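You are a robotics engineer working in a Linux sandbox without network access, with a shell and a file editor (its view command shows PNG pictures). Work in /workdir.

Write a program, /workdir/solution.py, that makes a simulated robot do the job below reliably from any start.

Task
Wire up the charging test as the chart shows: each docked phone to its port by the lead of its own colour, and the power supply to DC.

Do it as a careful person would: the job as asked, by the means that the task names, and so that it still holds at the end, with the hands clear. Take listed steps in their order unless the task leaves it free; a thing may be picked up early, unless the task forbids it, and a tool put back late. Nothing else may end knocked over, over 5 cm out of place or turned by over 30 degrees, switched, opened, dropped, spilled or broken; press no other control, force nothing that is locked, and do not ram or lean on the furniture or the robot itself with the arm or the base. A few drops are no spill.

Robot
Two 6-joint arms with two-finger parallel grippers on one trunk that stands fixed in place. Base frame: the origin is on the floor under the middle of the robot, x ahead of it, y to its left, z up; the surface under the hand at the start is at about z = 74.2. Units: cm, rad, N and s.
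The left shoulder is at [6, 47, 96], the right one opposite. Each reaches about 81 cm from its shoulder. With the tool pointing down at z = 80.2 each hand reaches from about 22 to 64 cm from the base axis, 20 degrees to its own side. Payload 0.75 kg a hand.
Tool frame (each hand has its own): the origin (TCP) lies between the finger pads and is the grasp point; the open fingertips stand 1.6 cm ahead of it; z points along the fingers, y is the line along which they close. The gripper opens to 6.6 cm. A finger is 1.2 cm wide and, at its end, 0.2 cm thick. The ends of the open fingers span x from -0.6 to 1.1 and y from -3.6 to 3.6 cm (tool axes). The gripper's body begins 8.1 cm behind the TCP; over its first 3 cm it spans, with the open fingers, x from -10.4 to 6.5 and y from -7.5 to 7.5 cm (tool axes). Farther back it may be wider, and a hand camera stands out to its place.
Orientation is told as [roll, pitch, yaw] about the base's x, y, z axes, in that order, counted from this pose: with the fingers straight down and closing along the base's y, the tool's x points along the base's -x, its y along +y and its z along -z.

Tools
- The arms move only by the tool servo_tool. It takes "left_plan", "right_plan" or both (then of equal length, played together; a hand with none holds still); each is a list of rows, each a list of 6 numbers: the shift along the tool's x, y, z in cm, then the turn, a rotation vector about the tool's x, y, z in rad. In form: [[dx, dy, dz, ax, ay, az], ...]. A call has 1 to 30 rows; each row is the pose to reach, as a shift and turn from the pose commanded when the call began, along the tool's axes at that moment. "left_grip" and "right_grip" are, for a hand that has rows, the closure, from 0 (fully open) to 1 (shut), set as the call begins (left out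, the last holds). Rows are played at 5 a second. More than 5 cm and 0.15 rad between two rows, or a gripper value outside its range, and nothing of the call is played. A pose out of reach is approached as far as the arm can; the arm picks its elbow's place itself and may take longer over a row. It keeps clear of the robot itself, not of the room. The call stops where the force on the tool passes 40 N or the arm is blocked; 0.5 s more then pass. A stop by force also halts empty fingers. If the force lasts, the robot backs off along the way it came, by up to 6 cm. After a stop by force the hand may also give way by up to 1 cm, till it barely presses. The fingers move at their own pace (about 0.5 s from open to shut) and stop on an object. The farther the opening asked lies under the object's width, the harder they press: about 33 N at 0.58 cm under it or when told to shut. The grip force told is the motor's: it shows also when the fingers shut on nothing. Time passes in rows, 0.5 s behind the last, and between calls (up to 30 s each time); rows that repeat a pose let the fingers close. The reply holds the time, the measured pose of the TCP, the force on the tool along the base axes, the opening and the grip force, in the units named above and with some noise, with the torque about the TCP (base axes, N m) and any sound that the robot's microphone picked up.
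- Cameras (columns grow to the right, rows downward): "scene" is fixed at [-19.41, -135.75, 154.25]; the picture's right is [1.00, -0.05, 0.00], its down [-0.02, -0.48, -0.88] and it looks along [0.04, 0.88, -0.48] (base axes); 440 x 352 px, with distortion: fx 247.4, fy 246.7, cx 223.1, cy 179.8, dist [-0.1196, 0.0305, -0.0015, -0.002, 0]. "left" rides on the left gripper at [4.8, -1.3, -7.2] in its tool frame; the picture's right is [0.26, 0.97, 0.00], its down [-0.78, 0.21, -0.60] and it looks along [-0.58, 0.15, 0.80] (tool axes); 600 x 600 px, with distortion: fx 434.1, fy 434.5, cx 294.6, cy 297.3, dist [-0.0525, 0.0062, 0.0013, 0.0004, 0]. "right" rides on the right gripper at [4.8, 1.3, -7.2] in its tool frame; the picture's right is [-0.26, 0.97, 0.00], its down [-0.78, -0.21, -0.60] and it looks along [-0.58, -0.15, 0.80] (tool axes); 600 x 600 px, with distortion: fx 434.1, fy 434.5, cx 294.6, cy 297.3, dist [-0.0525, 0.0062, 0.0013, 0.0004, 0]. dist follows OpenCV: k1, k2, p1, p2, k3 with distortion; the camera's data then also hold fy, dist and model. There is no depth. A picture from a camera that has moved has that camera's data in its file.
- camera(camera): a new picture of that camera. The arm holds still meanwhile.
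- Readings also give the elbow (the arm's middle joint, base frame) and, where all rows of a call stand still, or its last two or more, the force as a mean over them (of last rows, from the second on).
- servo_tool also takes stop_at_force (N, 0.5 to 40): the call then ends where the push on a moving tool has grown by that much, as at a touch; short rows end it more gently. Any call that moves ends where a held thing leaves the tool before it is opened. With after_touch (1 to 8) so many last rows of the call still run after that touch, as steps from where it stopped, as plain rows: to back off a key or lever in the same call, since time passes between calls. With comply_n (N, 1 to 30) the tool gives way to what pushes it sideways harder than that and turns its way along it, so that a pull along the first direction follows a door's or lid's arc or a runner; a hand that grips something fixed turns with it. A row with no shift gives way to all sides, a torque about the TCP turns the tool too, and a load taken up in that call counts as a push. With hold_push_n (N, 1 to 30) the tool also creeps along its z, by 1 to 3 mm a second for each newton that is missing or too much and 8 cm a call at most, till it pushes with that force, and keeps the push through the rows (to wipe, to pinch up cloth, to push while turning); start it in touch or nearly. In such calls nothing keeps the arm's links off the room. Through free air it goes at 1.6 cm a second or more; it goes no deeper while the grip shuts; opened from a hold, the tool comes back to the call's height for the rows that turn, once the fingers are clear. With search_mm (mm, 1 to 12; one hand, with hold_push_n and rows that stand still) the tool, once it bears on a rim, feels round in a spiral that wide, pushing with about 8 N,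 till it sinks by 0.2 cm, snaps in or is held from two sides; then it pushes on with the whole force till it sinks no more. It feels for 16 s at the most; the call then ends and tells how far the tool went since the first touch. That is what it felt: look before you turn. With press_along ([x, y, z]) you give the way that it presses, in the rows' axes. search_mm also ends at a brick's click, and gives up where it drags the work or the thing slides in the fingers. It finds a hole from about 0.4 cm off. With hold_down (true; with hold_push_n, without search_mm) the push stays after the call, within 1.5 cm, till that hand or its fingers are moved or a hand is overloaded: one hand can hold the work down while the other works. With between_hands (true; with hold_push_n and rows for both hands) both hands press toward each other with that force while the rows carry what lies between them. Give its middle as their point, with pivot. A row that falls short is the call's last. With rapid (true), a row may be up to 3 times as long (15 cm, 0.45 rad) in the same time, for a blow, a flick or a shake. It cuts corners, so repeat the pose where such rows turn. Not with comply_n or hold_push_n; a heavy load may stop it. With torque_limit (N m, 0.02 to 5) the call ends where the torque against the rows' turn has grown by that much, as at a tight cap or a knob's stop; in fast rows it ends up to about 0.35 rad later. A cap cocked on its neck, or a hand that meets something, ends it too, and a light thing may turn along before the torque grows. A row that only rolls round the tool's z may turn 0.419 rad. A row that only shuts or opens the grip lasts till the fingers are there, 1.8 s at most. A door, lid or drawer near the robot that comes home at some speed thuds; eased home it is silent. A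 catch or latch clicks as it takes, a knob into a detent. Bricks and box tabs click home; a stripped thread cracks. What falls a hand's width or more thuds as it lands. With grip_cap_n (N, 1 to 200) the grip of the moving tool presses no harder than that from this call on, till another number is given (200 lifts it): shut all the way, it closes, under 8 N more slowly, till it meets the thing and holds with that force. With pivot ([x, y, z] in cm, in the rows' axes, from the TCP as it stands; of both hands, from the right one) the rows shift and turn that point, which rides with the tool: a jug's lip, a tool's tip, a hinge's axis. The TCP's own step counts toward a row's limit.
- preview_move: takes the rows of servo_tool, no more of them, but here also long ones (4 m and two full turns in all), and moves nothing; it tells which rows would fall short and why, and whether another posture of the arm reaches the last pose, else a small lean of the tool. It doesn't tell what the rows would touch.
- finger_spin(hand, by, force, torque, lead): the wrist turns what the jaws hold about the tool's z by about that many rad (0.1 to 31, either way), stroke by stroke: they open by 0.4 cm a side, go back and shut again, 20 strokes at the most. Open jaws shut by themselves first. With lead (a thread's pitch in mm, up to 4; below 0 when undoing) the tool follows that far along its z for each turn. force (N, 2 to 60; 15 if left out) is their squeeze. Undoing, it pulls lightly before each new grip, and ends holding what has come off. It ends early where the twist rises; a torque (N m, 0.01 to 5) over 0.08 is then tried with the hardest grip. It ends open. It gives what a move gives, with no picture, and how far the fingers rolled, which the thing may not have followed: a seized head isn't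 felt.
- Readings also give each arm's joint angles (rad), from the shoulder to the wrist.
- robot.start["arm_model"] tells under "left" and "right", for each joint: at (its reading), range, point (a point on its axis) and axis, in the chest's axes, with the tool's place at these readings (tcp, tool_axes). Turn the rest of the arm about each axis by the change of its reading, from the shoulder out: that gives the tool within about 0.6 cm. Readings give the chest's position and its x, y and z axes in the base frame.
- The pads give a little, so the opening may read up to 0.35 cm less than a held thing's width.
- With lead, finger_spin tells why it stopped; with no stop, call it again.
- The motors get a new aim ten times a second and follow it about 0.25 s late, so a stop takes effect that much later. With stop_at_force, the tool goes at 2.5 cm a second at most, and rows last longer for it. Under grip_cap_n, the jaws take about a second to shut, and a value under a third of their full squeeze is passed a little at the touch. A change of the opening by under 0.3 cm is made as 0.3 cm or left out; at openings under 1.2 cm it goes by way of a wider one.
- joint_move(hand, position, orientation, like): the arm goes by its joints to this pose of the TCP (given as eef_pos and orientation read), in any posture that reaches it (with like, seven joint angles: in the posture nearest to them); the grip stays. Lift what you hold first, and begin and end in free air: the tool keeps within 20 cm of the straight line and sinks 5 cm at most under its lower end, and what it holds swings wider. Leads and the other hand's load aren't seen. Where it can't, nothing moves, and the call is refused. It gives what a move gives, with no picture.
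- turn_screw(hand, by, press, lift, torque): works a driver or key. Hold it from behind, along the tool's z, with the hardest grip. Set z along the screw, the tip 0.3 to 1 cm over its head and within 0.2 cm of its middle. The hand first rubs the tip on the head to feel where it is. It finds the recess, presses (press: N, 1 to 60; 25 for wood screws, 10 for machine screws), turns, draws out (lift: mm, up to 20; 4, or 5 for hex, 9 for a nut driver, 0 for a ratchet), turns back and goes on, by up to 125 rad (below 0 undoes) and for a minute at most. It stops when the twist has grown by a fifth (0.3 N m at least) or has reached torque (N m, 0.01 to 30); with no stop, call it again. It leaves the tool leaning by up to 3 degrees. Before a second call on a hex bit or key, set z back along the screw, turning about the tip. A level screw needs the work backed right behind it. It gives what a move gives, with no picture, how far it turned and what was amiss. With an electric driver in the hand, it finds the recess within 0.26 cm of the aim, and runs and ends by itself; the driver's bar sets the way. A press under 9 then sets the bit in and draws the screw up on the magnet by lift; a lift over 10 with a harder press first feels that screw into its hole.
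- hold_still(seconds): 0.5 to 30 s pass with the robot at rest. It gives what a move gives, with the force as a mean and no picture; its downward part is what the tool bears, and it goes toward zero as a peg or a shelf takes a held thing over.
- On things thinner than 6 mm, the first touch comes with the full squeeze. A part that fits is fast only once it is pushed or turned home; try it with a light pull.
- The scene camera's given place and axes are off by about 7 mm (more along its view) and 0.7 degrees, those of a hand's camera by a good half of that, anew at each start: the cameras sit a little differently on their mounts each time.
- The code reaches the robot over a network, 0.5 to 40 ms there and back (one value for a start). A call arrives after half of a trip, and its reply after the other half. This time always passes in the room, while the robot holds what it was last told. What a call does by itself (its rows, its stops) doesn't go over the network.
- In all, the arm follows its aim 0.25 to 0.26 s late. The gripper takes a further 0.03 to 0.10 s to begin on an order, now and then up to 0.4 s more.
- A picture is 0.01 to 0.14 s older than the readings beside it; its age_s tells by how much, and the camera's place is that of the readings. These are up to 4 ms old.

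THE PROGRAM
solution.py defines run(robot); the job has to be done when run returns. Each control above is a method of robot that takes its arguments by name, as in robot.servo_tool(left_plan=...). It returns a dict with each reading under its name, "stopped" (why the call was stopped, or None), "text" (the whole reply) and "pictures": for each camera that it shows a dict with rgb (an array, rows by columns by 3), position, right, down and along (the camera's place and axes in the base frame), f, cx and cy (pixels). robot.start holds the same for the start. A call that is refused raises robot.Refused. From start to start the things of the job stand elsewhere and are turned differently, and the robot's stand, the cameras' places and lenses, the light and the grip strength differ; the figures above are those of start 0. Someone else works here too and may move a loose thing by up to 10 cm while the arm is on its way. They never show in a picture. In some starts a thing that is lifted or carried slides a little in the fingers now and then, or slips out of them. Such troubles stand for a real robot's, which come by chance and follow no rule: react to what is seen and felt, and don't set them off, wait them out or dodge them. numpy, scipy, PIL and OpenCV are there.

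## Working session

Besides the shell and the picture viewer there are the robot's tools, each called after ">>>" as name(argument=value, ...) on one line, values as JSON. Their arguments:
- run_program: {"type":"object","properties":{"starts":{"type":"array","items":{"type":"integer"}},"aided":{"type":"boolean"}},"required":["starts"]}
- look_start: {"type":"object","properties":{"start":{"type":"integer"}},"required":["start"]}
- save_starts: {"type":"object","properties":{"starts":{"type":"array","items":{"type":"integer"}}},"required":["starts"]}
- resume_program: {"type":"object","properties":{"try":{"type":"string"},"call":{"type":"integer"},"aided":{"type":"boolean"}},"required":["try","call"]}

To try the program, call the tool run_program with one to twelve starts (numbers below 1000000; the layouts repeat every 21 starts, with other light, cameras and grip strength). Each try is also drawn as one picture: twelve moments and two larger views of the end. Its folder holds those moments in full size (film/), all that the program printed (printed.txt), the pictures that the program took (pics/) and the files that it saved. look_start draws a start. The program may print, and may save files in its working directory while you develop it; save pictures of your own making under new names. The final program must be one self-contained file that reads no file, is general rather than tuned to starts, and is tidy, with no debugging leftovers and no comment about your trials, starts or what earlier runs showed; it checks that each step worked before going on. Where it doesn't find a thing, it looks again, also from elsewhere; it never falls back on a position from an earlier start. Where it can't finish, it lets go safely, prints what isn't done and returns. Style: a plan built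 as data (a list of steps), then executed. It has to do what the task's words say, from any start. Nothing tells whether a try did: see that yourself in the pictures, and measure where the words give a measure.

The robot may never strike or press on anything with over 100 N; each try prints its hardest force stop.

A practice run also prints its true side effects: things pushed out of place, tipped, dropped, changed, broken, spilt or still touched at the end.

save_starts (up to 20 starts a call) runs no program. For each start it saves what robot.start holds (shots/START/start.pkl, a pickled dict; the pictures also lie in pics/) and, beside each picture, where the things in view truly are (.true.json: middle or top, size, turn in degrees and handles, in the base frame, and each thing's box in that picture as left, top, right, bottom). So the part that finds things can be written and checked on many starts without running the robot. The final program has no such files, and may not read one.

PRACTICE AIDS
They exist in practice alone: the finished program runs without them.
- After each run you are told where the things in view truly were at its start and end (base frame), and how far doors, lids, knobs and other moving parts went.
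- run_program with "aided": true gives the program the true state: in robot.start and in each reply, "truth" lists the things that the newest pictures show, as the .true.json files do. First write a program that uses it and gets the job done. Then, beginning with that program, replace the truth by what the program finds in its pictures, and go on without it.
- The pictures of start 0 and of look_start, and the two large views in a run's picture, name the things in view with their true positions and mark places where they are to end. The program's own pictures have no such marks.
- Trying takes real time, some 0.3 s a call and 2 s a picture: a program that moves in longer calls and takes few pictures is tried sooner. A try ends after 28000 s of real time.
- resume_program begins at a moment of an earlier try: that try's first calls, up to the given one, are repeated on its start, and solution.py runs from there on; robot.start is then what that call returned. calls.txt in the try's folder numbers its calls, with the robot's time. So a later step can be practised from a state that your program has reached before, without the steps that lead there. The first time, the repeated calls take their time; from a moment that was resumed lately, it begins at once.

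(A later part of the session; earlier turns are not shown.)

View /workdir/dev/z.png

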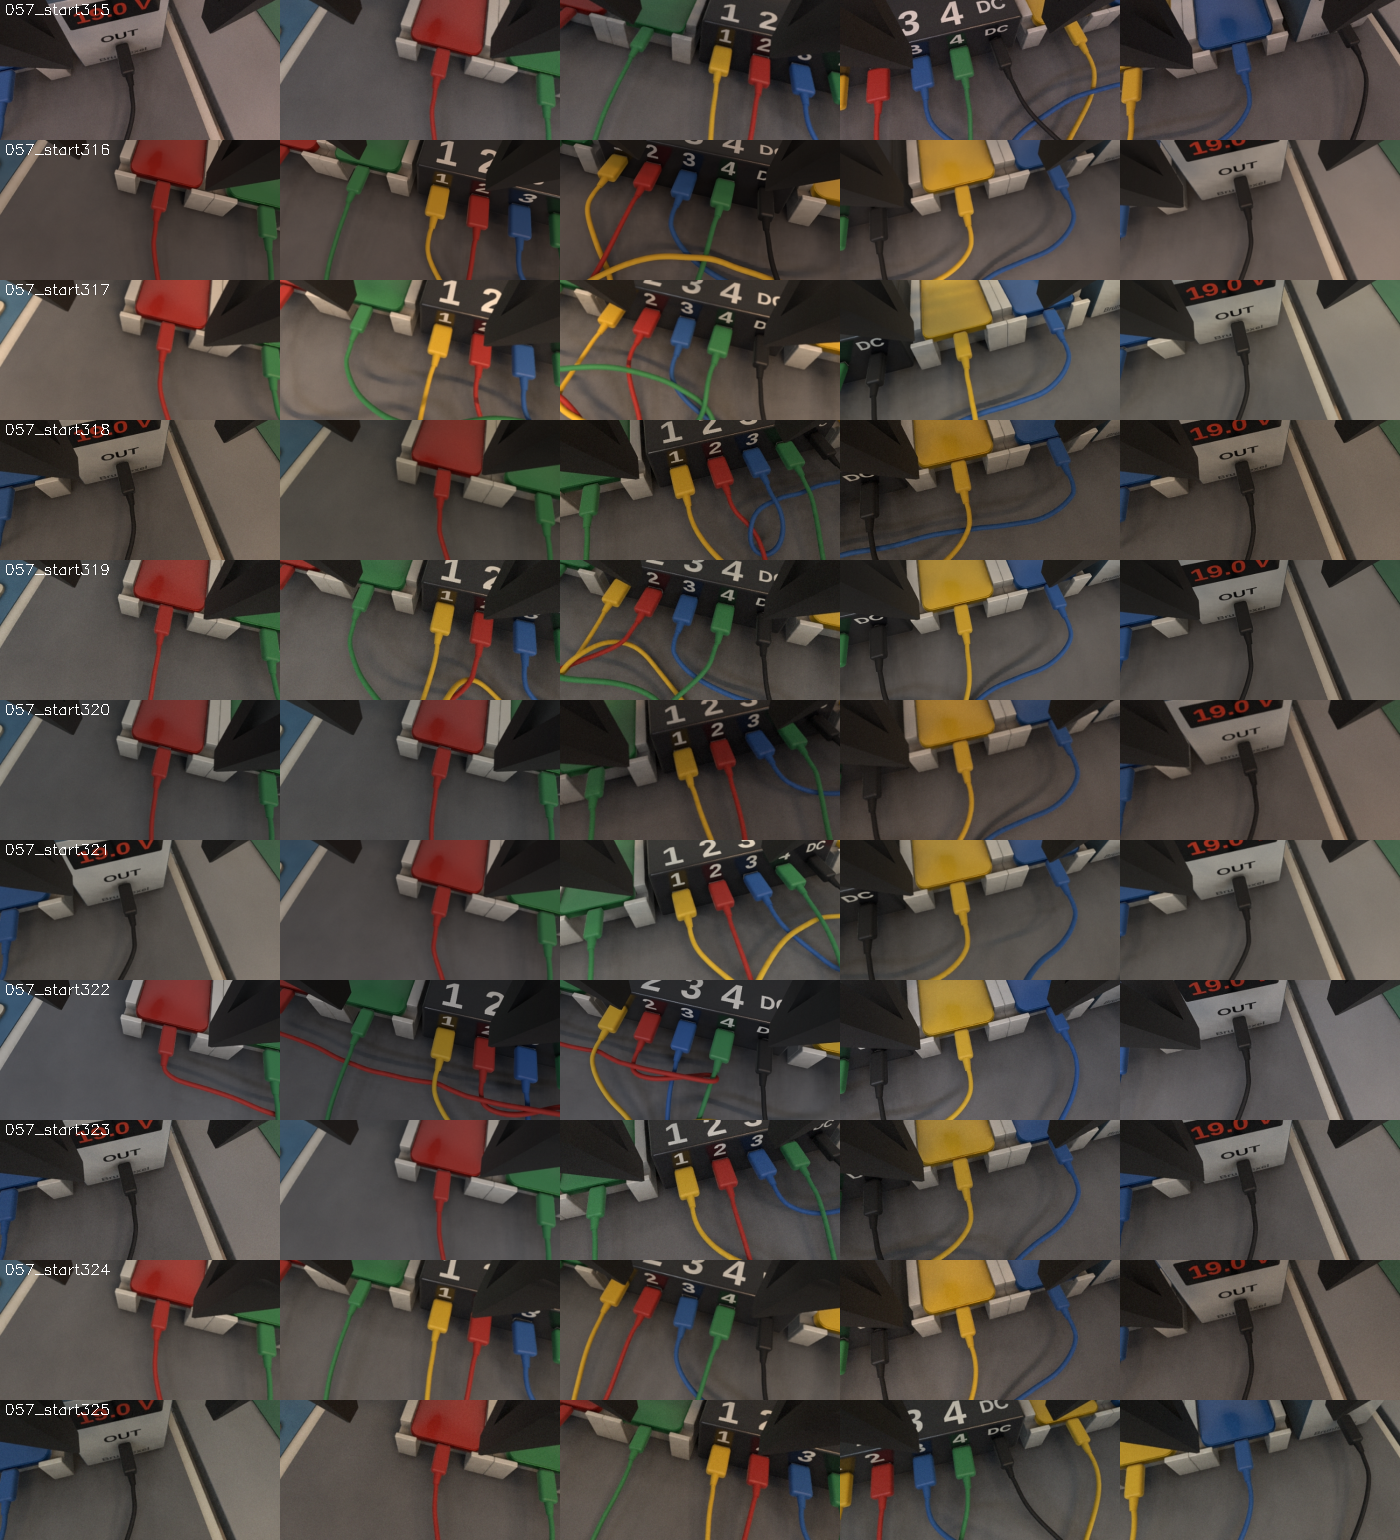

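>>> run_program(starts=[326,327,328,329,330,331,332,333,334,335])

```text
start 326: the program ran to its end; ended at 730 s after 592 calls; force stops 0; side effects: none; picture: runs/058_start326/film.png
truly, at the start (base frame, cm): red lead middle [31.3, 12.2, 74.4]; red slim plug middle [43.1, 11.7, 74.6], turned -114.0 degrees; red wide plug middle [39.5, 3.5, 74.6], turned -114.0 degrees; green lead middle [24.3, 30.2, 73.9]; green slim plug middle [35.0, 35.3, 74.6], turned -87.0 degrees; green wide plug middle [35.6, 26.3, 74.7], turned -87.0 degrees; yellow lead middle [32.4, 27.6, 74.4]; yellow slim plug middle [44.2, 26.4, 74.6], turned -118.0 degrees; yellow wide plug middle [40.0, 18.4, 74.6], turned -118.0 degrees; blue lead middle [28.9, -0.9, 74.4]; blue slim plug middle [40.7, -1.1, 74.6], turned -113.0 degrees; blue wide plug middle [37.3, -9.4, 74.6], turned -113.0 degrees; black lead middle [26.3, -20.8, 74.4]; black round plug middle [36.7, -14.8, 74.7], turned -82.0 degrees; black round plug middle [37.9, -23.8, 74.7], turned -82.0 degrees; docked phone middle [56.8, -8.2, 77.6], turned -95.0 degrees
truly, at the end (base frame, cm): red lead middle [42.4, 17.5, 76.4]; red slim plug middle [51.9, 30.3, 77.6], turned -95.0 degrees; red wide plug middle [50.3, 10.4, 77.4], turned -95.0 degrees; green lead middle [40.4, 10.7, 75.7]; green slim plug middle [51.1, 21.3, 77.6], turned -92.0 degrees; green wide plug middle [49.8, 3.4, 77.4], turned -94.0 degrees; yellow lead middle [41.9, 7.1, 76.4]; yellow slim plug middle [48.8, -7.5, 77.6], turned -98.0 degrees; yellow wide plug middle [50.6, 13.9, 77.4], turned 83.0 degrees; blue lead middle [42.3, -4.9, 76.3]; blue wide plug middle [50.0, 6.9, 77.4], turned -93.0 degrees; black lead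 middle [39.4, -12.3, 75.8]; black round plug middle [49.3, -0.1, 77.4], turned -93.0 degrees; black round plug middle [47.2, -26.5, 77.4], turned -94.0 degrees; speaker cover middle [40.2, 53.0, 75.6], turned -95.0 degrees; freshly glued phone middle [40.9, -54.5, 76.1], turned -95.0 degrees

start 327: the program ran to its end; ended at 930 s after 726 calls; force stops 0; side effects: none; picture: runs/058_start327/film.png
truly, at the start (base frame, cm): red lead middle [38.9, -15.5, 74.4]; red slim plug middle [49.5, -10.0, 74.6], turned -84.0 degrees; red wide plug middle [50.4, -18.9, 74.6], turned -84.0 degrees; green lead middle [30.7, 6.5, 73.5]; green slim plug middle [39.9, 13.9, 74.6], turned -73.0 degrees; green wide plug middle [42.5, 5.3, 74.6], turned -73.0 degrees; yellow lead middle [38.0, 7.2, 74.4]; yellow slim plug middle [50.5, 5.6, 74.6], turned -127.0 degrees; yellow wide plug middle [45.2, -1.6, 74.6], turned -127.0 degrees; blue lead middle [35.9, -27.3, 74.4]; blue slim plug middle [46.9, -22.7, 74.6], turned -88.0 degrees; blue wide plug middle [47.1, -31.6, 74.6], turned -101.0 degrees; black lead middle [34.0, -39.7, 74.4]; black round plug middle [45.7, -36.3, 74.7], turned -103.0 degrees; black round plug middle [44.3, -45.3, 74.7], turned -96.0 degrees; docked phone middle [65.9, -1.5, 77.6], turned -99.0 degrees
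truly, at the end (base frame, cm): red lead middle [47.8, -1.4, 75.9]; red slim plug middle [59.4, 8.8, 77.6], turned -99.0 degrees; green lead middle [46.2, -7.2, 75.5]; green slim plug middle [57.9, -0.2, 77.6], turned -98.0 degrees; yellow lead middle [47.5, -15.5, 77.0]; blue lead middle [47.0, -25.4, 76.2]; blue slim plug middle [51.6, -37.6, 77.6], turned -101.0 degrees; black lead middle [43.5, -32.6, 75.7]; black round plug middle [50.1, -47.5, 77.4], turned -99.0 degrees; short parts rest middle [54.8, 35.9, 74.8], turned -99.0 degrees; docked phone middle [59.6, -38.9, 77.6], turned -99.0 degrees; phone battery middle [57.8, 32.7, 75.7], turned -99.0 degrees; docked phone middle [61.2, -30.1, 77.6], turned -99.0 degrees; freshly glued phone middle [41.4, -74.9, 76.1], turned -99.0 degrees; stripped phone frame middle [63.9, 57.1, 76.6], turned -99.0 degrees
red slim plug into the red phone: it is held fast
red slim plug into the red phone: it is held fast

start 328: the program ran to its end; ended at 529 s after 441 calls; force stops 0; side effects: none; picture: runs/058_start328/film.png
truly, at the start (base frame, cm): red lead middle [35.9, 4.4, 74.4]; red slim plug middle [47.4, 7.6, 74.6], turned -96.0 degrees; red wide plug middle [46.4, -1.4, 74.6], turned -96.0 degrees; green lead middle [29.1, 21.6, 74.0]; green slim plug middle [39.8, 26.8, 74.6], turned -86.0 degrees; green wide plug middle [40.4, 17.8, 74.6], turned -86.0 degrees; yellow lead middle [25.1, 5.7, 73.8]; yellow slim plug middle [36.8, 3.9, 74.6], turned -122.0 degrees; yellow wide plug middle [32.2, -3.9, 74.6], turned -121.0 degrees; blue lead middle [33.1, -12.8, 74.4]; blue slim plug middle [44.4, -16.3, 74.6], turned -129.0 degrees; blue wide plug middle [38.8, -23.3,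 74.6], turned -129.0 degrees; black lead middle [27.3, -38.8, 74.4]; black round plug middle [36.5, -31.0, 74.7], turned -72.0 degrees; black round plug middle [39.3, -39.6, 74.7], turned -72.0 degrees; docked phone middle [55.6, -22.4, 77.6], turned -100.0 degrees
truly, at the end (base frame, cm): red lead middle [42.7, 8.1, 75.6]; red slim plug middle [54.6, 16.4, 77.6], turned -100.0 degrees; red wide plug middle [50.9, -3.2, 77.4], turned -102.0 degrees; green lead middle [41.6, 1.1, 75.9]; green slim plug middle [52.9, 7.6, 77.6], turned -100.0 degrees; green wide plug middle [49.7, -10.1, 77.4], turned -102.0 degrees; yellow lead middle [41.5, -6.5, 76.3]; yellow wide plug middle [51.5, 0.2, 77.4], turned -99.0 degrees; blue lead middle [41.4, -17.1, 76.1]; blue wide plug middle [50.3, -6.8, 77.4], turned -96.0 degrees; black lead middle [37.7, -24.8, 75.9]; black round plug middle [44.2, -39.7, 77.4], turned -100.0 degrees; short parts rest middle [50.4, 43.6, 74.8], turned -100.0 degrees; phone battery middle [53.3, 40.4, 75.7], turned -100.0 degrees; docked phone middle [54.0, -31.3, 77.6], turned -101.0 degrees; freshly glued phone middle [35.2, -67.0, 76.1], turned -100.0 degrees

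start 329: the program ran to its end; ended at 706 s after 568 calls; force stops 0; side effects: none; picture: runs/058_start329/film.png
truly, at the start (base frame, cm): red lead middle [35.2, 14.9, 74.5]; red slim plug middle [48.3, 18.9, 74.6], turned -92.0 degrees; red wide plug middle [43.9, 9.1, 74.6], turned -90.0 degrees; green lead middle [35.2, 42.3, 74.4]; green slim plug middle [46.2, 46.9, 74.6], turned -89.0 degrees; green wide plug middle [46.4, 37.9, 74.6], turned -89.0 degrees; yellow lead middle [34.5, 30.3, 74.4]; yellow slim plug middle [45.6, 34.4, 74.6], turned -92.0 degrees; yellow wide plug middle [45.4, 25.4, 74.6], turned -92.0 degrees; blue lead middle [33.2, 4.3, 74.4]; blue slim plug middle [42.3, 12.0, 74.6], turned -75.0 degrees; blue wide plug middle [45.1, 3.5, 74.6], turned -72.0 degrees; black lead middle [33.2, -20.1, 74.4]; black round plug middle [41.1, -11.1, 74.7], turned -63.0 degrees; black round plug middle [45.2, -19.2, 74.7], turned -63.0 degrees; docked phone middle [57.7, 38.0, 77.6], turned -86.0 degrees
truly, at the end (base frame, cm): red lead middle [40.9, 25.2, 75.5]; red wide plug middle [50.9, 17.4, 77.4], turned -82.0 degrees; green lead middle [44.0, 15.7, 77.0]; green slim plug middle [50.3, 28.5, 77.6], turned -84.0 degrees; green wide plug middle [51.4, 10.6, 77.5], turned -87.0 degrees; yellow lead middle [41.9, 11.5, 76.0]; yellow slim plug middle [52.0, -0.3, 77.6], turned -88.0 degrees; yellow wide plug middle [50.6, 21.0, 77.4], turned 96.0 degrees; blue lead middle [47.1, 5.4, 76.7]; blue wide plug middle [51.2, 14.0, 77.4], turned -83.0 degrees; black lead middle [43.5, -6.6, 75.7]; black round plug middle [51.6, 7.1, 77.4], turned -87.0 degrees; freshly glued phone middle [51.0, -48.1, 76.1],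 turned -86.0 degrees; phone battery middle [42.7, 60.5, 75.7], turned -86.0 degrees; short parts rest middle [39.0, 62.9, 74.8], turned -86.0 degrees; docked phone middle [57.8, 38.0, 77.6], turned -86.0 degrees
blue wide plug into port 3: it has slid too far in the fingers

start 330: the program ran to its end; ended at 745 s after 575 calls; force stops 0; side effects: none; picture: runs/058_start330/film.png
truly, at the start (base frame, cm): red lead middle [33.9, 7.2, 74.6]; red slim plug middle [45.7, 7.9, 74.6], turned -110.0 degrees; red wide plug middle [42.9, -0.6, 74.6], turned -109.0 degrees; green lead middle [29.0, 34.8, 74.4]; green slim plug middle [40.9, 34.9, 74.6], turned -111.0 degrees; green wide plug middle [37.7, 26.5, 74.6], turned -111.0 degrees; yellow lead middle [34.9, 15.5, 74.4]; yellow slim plug middle [43.9, 23.3, 74.6], turned -71.0 degrees; yellow wide plug middle [46.9, 14.8, 74.6], turned -71.0 degrees; blue lead middle [37.2, -16.0, 74.5]; blue slim plug middle [46.2, -8.7, 74.6], turned -67.0 degrees; blue wide plug middle [49.7, -17.0, 74.6], turned -67.0 degrees; black lead middle [30.5, -16.4, 74.1]; black round plug middle [42.5, -15.6, 74.7], turned -108.0 degrees; black round plug middle [39.6, -24.2, 74.7], turned -108.0 degrees; docked phone middle [57.9, 19.5, 77.6], turned -79.0 degrees
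truly, at the end (base frame, cm): red lead middle [42.8, 12.5, 76.1]; red slim plug middle [48.3, 26.9, 77.6], turned -79.0 degrees; red wide plug middle [52.0, 7.3, 77.4], turned 99.0 degrees; green lead middle [41.3, 7.3, 75.7]; green slim plug middle [49.9, 18.1, 77.6], turned -79.0 degrees; green wide plug middle [53.2, 0.4, 77.4], turned -82.0 degrees; yellow lead middle [45.3, 0.6, 76.3]; yellow wide plug middle [51.4, 10.6, 77.4], turned 103.0 degrees; blue lead middle [50.7, -9.1, 76.2]; blue wide plug middle [52.7, 3.7, 77.4], turned -77.0 degrees; black lead middle [51.0, -16.4, 76.8]; black round plug middle [58.9, -29.1, 77.4], turned -79.0 degrees; short parts rest middle [34.5, 50.7, 74.8], turned -79.0 degrees; docked phone middle [56.2, 28.4, 77.6], turned -79.0 degrees; stripped phone frame middle [35.7, 73.9, 76.6], turned -79.0 degrees; freshly glued phone middle [60.3, -57.9, 76.1], turned -79.0 degrees

start 331: the program ran to its end; ended at 887 s after 720 calls; force stops 0; side effects: none; picture: runs/058_start331/film.png
truly, at the start (base frame, cm): red lead middle [34.6, -12.9, 74.4]; red slim plug middle [42.7, -4.3, 74.6], turned -66.0 degrees; red wide plug middle [46.6, -12.4, 74.6], turned -65.0 degrees; green lead middle [25.9, 25.1, 74.3]; green slim plug middle [37.7, 24.5, 74.6], turned -115.0 degrees; green wide plug middle [34.0, 16.3, 74.6], turned -115.0 degrees; yellow lead middle [32.6, 21.5, 74.8]; yellow slim plug middle [44.2, 24.4, 74.6], turned -99.0 degrees; yellow wide plug middle [42.9, 15.5, 74.6], turned -99.0 degrees; blue lead middle [35.7, -14.4, 74.5]; blue slim plug middle [45.8, -8.0, 74.6], turned -79.0 degrees; blue wide plug middle [47.4, -16.8, 74.6], turned -79.0 degrees; black lead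 middle [26.7, -22.2, 74.2]; black round plug middle [36.8, -15.3, 74.8], turned -75.0 degrees; black round plug middle [38.3, -24.2, 74.7], turned -78.0 degrees; docked phone middle [56.6, 25.5, 77.6], turned -87.0 degrees
truly, at the end (base frame, cm): red lead middle [39.1, 14.4, 75.5]; red slim plug middle [48.5, 25.1, 77.6], turned -87.0 degrees; red wide plug middle [49.7, 5.1, 77.4], turned -88.0 degrees; green lead middle [42.7, 3.4, 76.3]; green slim plug middle [49.1, 16.1, 77.6], turned -85.0 degrees; green wide plug middle [50.2, -1.9, 77.4], turned -85.0 degrees; yellow lead middle [41.7, -1.8, 76.0]; yellow wide plug middle [49.5, 8.6, 77.4], turned -88.0 degrees; blue lead middle [43.5, -9.3, 77.0]; blue wide plug middle [50.0, 1.5, 77.4], turned -84.0 degrees; black lead middle [42.1, -18.9, 75.8]; black round plug middle [51.8, -31.9, 77.4], turned -86.0 degrees; phone battery middle [41.7, 48.1, 75.7], turned -87.0 degrees; short parts rest middle [38.1, 50.5, 74.8], turned -87.0 degrees; freshly glued phone middle [49.4, -60.5, 76.1], turned -87.0 degrees; docked phone middle [56.7, 25.5, 77.6], turned -87.0 degrees
red slim plug into the red phone: it is held fast

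start 332: the program ran to its end; ended at 645 s after 514 calls; force stops 0; side effects: none; picture: runs/058_start332/film.png
truly, at the start (base frame, cm): red lead middle [30.2, -5.5, 74.4]; red slim plug middle [39.9, 1.3, 74.6], turned -77.0 degrees; red wide plug middle [42.0, -7.4, 74.6], turned -77.0 degrees; green lead middle [30.4, 22.3, 74.4]; green slim plug middle [38.5, 31.0, 74.6], turned -65.0 degrees; green wide plug middle [42.4, 22.9, 74.6], turned -65.0 degrees; yellow lead middle [34.5, 1.6, 74.4]; yellow slim plug middle [45.7, 5.8, 74.6], turned -92.0 degrees; yellow wide plug middle [45.5, -3.2, 74.6], turned -92.0 degrees; blue lead middle [24.8, -10.7, 74.1]; blue slim plug middle [35.8, -5.9, 74.6], turned -89.0 degrees; blue wide plug middle [36.0, -14.9, 74.6], turned -89.0 degrees; black lead middle [30.2, -28.7, 74.4]; black round plug middle [42.2, -27.8, 74.7], turned -107.0 degrees; black round plug middle [39.5, -36.4, 74.7], turned -107.0 degrees; docked phone middle [56.9, 12.6, 77.6], turned -85.0 degrees
truly, at the end (base frame, cm): red lead middle [38.7, 10.6, 75.8]; red slim plug middle [48.0, 20.8, 77.6], turned -84.0 degrees; red wide plug middle [49.9, 0.9, 77.4], turned -84.0 degrees; green lead middle [39.2, 2.6, 75.7]; green slim plug middle [48.8, 11.9, 77.6], turned -85.0 degrees; green wide plug middle [50.5, -6.0, 77.4], turned -86.0 degrees; yellow lead middle [46.4, -4.1, 76.3]; yellow wide plug middle [49.6, 4.4, 77.4], turned -85.0 degrees; blue lead middle [45.0, -12.7, 76.4]; blue wide plug middle [50.2, -2.6, 77.4], turned -83.0 degrees; black lead middle [43.2, -23.6, 75.6]; black round plug middle [53.4, -35.9, 77.4], turned -84.0 degrees; phone battery middle [40.3, 43.6, 75.7], turned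 -85.0 degrees; short parts rest middle [36.5, 45.9, 74.8], turned -85.0 degrees; stripped phone frame middle [39.9, 68.8, 76.6], turned -85.0 degrees; freshly glued phone middle [52.1, -64.7, 76.1], turned -85.0 degrees

start 333: the program ran to its end; ended at 750 s after 611 calls; force stops 0; side effects: none; picture: runs/058_start333/film.png
truly, at the start (base frame, cm): red lead middle [36.1, 16.8, 74.4]; red slim plug middle [47.5, 20.9, 74.6], turned -92.0 degrees; red wide plug middle [46.7, 11.8, 74.6], turned -86.0 degrees; green lead middle [38.7, 31.1, 74.4]; green slim plug middle [47.9, 38.5, 74.6], turned -73.0 degrees; green wide plug middle [50.6, 29.9, 74.6], turned -73.0 degrees; yellow lead middle [33.3, 17.5, 74.5]; yellow slim plug middle [43.5, 24.2, 74.6], turned -79.0 degrees; yellow wide plug middle [44.7, 15.4, 74.6], turned -80.0 degrees; blue lead middle [31.2, -0.5, 74.3]; blue slim plug middle [41.9, 4.8, 74.6], turned -86.0 degrees; blue wide plug middle [42.6, -4.2, 74.6], turned -86.0 degrees; black lead middle [35.2, -24.3, 74.4]; black round plug middle [46.1, -19.3, 74.7], turned -88.0 degrees; black round plug middle [46.5, -28.3, 74.7], turned -88.0 degrees; docked phone middle [60.5, 31.4, 77.6], turned -87.0 degrees
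truly, at the end (base frame, cm): red lead middle [42.9, 20.1, 75.6]; red wide plug middle [53.7, 11.0, 77.4], turned -87.0 degrees; green lead middle [43.0, 13.1, 75.9]; green slim plug middle [53.0, 22.0, 77.6], turned -86.0 degrees; green wide plug middle [54.1, 4.0, 77.4], turned -88.0 degrees; yellow lead middle [44.6, 4.7, 76.2]; yellow slim plug middle [54.8, -7.0, 77.6], turned -86.0 degrees; yellow wide plug middle [53.5, 14.4, 77.4], turned 95.0 degrees; blue lead middle [46.3, -6.1, 76.7]; blue wide plug middle [53.9, 7.4, 77.4], turned -85.0 degrees; black lead middle [46.0, -13.1, 75.8]; black round plug middle [54.3, 0.4, 77.4], turned -86.0 degrees; black round plug middle [55.9, -26.0, 77.4], turned -87.0 degrees; short parts rest middle [41.9, 56.3, 74.8], turned -87.0 degrees; freshly glued phone middle [53.6, -54.7, 76.1], turned -87.0 degrees; docked phone middle [60.6, 31.4, 77.6], turned -87.0 degrees

start 334: the program ran to its end; ended at 603 s after 486 calls; force stops 0; side effects: none; picture: runs/058_start334/film.png
truly, at the start (base frame, cm): red lead middle [38.4, -12.2, 74.4]; red wide plug middle [48.6, -18.4, 74.6], turned -101.0 degrees; green lead middle [38.4, 18.6, 74.4]; green slim plug middle [50.2, 19.8, 74.6], turned -106.0 degrees; green wide plug middle [47.8, 11.1, 74.6], turned -106.0 degrees; yellow lead middle [32.0, -2.8, 74.1]; yellow slim plug middle [43.9, -2.2, 74.6], turned -110.0 degrees; yellow wide plug middle [40.9, -10.7, 74.7], turned -107.0 degrees; blue wide plug middle [41.7, -23.5, 74.6], turned -76.0 degrees; black lead middle [38.1, -38.7, 74.4]; black round plug middle [49.6, -35.2, 74.7], turned -95.0 degrees; black round plug middle [48.7, -44.2, 74.7], turned -95.0 degrees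; docked phone middle [62.3, -37.9, 77.6], turned -96.0 degrees; docked phone middle [63.3, -28.9, 77.6], turned -96.0 degrees; speaker cover middle [48.5, 32.7, 75.6], turned -96.0 degrees; docked phone middle [66.5, -0.1, 77.6], turned -96.0 degrees
truly, at the end (base frame, cm): red lead middle [48.3, 0.4, 75.5]; red slim plug middle [59.5, 9.7, 77.6], turned -95.0 degrees; green lead middle [47.1, -6.5, 75.9]; green slim plug middle [58.5, 0.8, 77.6], turned -96.0 degrees; yellow lead middle [48.2, -15.6, 77.1]; blue lead middle [49.3, -23.0, 76.2]; blue slim plug middle [54.3, -37.0, 77.6], turned -99.0 degrees; black lead middle [45.7, -32.8, 75.8]; black round plug middle [53.1, -46.9, 77.4], turned -96.0 degrees; short parts rest middle [53.4, 36.6, 74.8], turned -96.0 degrees; phone battery middle [56.6, 33.6, 75.7], turned -96.0 degrees; docked phone middle [62.3, -37.9, 77.6], turned -96.0 degrees; docked phone middle [63.3, -29.0, 77.6], turned -96.0 degrees; stripped phone frame middle [61.4, 58.3, 76.6], turned -96.0 degrees; freshly glued phone middle [46.0, -74.8, 76.1], turned -96.0 degrees

start 335: the program ran to its end; ended at 637 s after 519 calls; force stops 0; side effects: none; picture: runs/058_start335/film.png
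truly, at the start (base frame, cm): red lead middle [33.3, 4.0, 74.4]; red slim plug middle [45.2, 3.6, 74.6], turned -114.0 degrees; red wide plug middle [41.6, -4.7, 74.6], turned -114.0 degrees; green lead middle [30.0, 16.9, 74.3]; green slim plug middle [39.3, 24.3, 74.6], turned -73.0 degrees; green wide plug middle [41.9, 15.7, 74.6], turned -75.0 degrees; yellow lead middle [35.9, 16.5, 74.4]; yellow slim plug middle [45.7, 23.2, 74.6], turned -78.0 degrees; yellow wide plug middle [47.6, 14.4, 74.6], turned -78.0 degrees; blue lead middle [33.4, -16.2, 74.4]; blue slim plug middle [43.9, -11.6, 74.6], turned -84.0 degrees; blue wide plug middle [44.9, -20.5, 74.6], turned -84.0 degrees; black lead middle [26.6, -27.8, 74.3]; black round plug middle [37.2, -22.2, 74.7], turned -84.0 degrees; black round plug middle [38.1, -31.2, 74.7], turned -84.0 degrees; docked phone middle [61.0, 14.1, 77.6], turned -94.0 degrees
truly, at the end (base frame, cm): red lead middle [43.1, 12.0, 75.7]; red slim plug middle [53.5, 23.6, 77.6], turned -95.0 degrees; red wide plug middle [52.2, 3.6, 77.4], turned -94.0 degrees; green lead middle [41.9, 6.4, 75.7]; green slim plug middle [52.9, 14.6, 77.6], turned -93.0 degrees; green wide plug middle [51.7, -3.3, 77.4], turned -95.0 degrees; yellow lead middle [42.1, -1.5, 76.3]; yellow wide plug middle [52.4, 7.1, 77.4], turned 89.0 degrees; blue lead middle [44.5, -12.1, 76.2]; blue wide plug middle [52.0, 0.1, 77.4], turned -91.0 degrees; black lead middle [41.6, -19.5, 75.9]; black round plug middle [49.8, -33.3, 77.4], turned -93.0 degrees; short parts rest middle [46.2, 50.1, 74.8], turned -94.0 degrees; freshly glued phone middle [43.9, -61.5, 76.1], turned -94.0 degrees; lilac back glass middle [53.9, -62.1, 75.7], turned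 -94.0 degrees; ribbed wooden rest middle [53.9, -62.1, 74.9], turned -94.0 degrees
```

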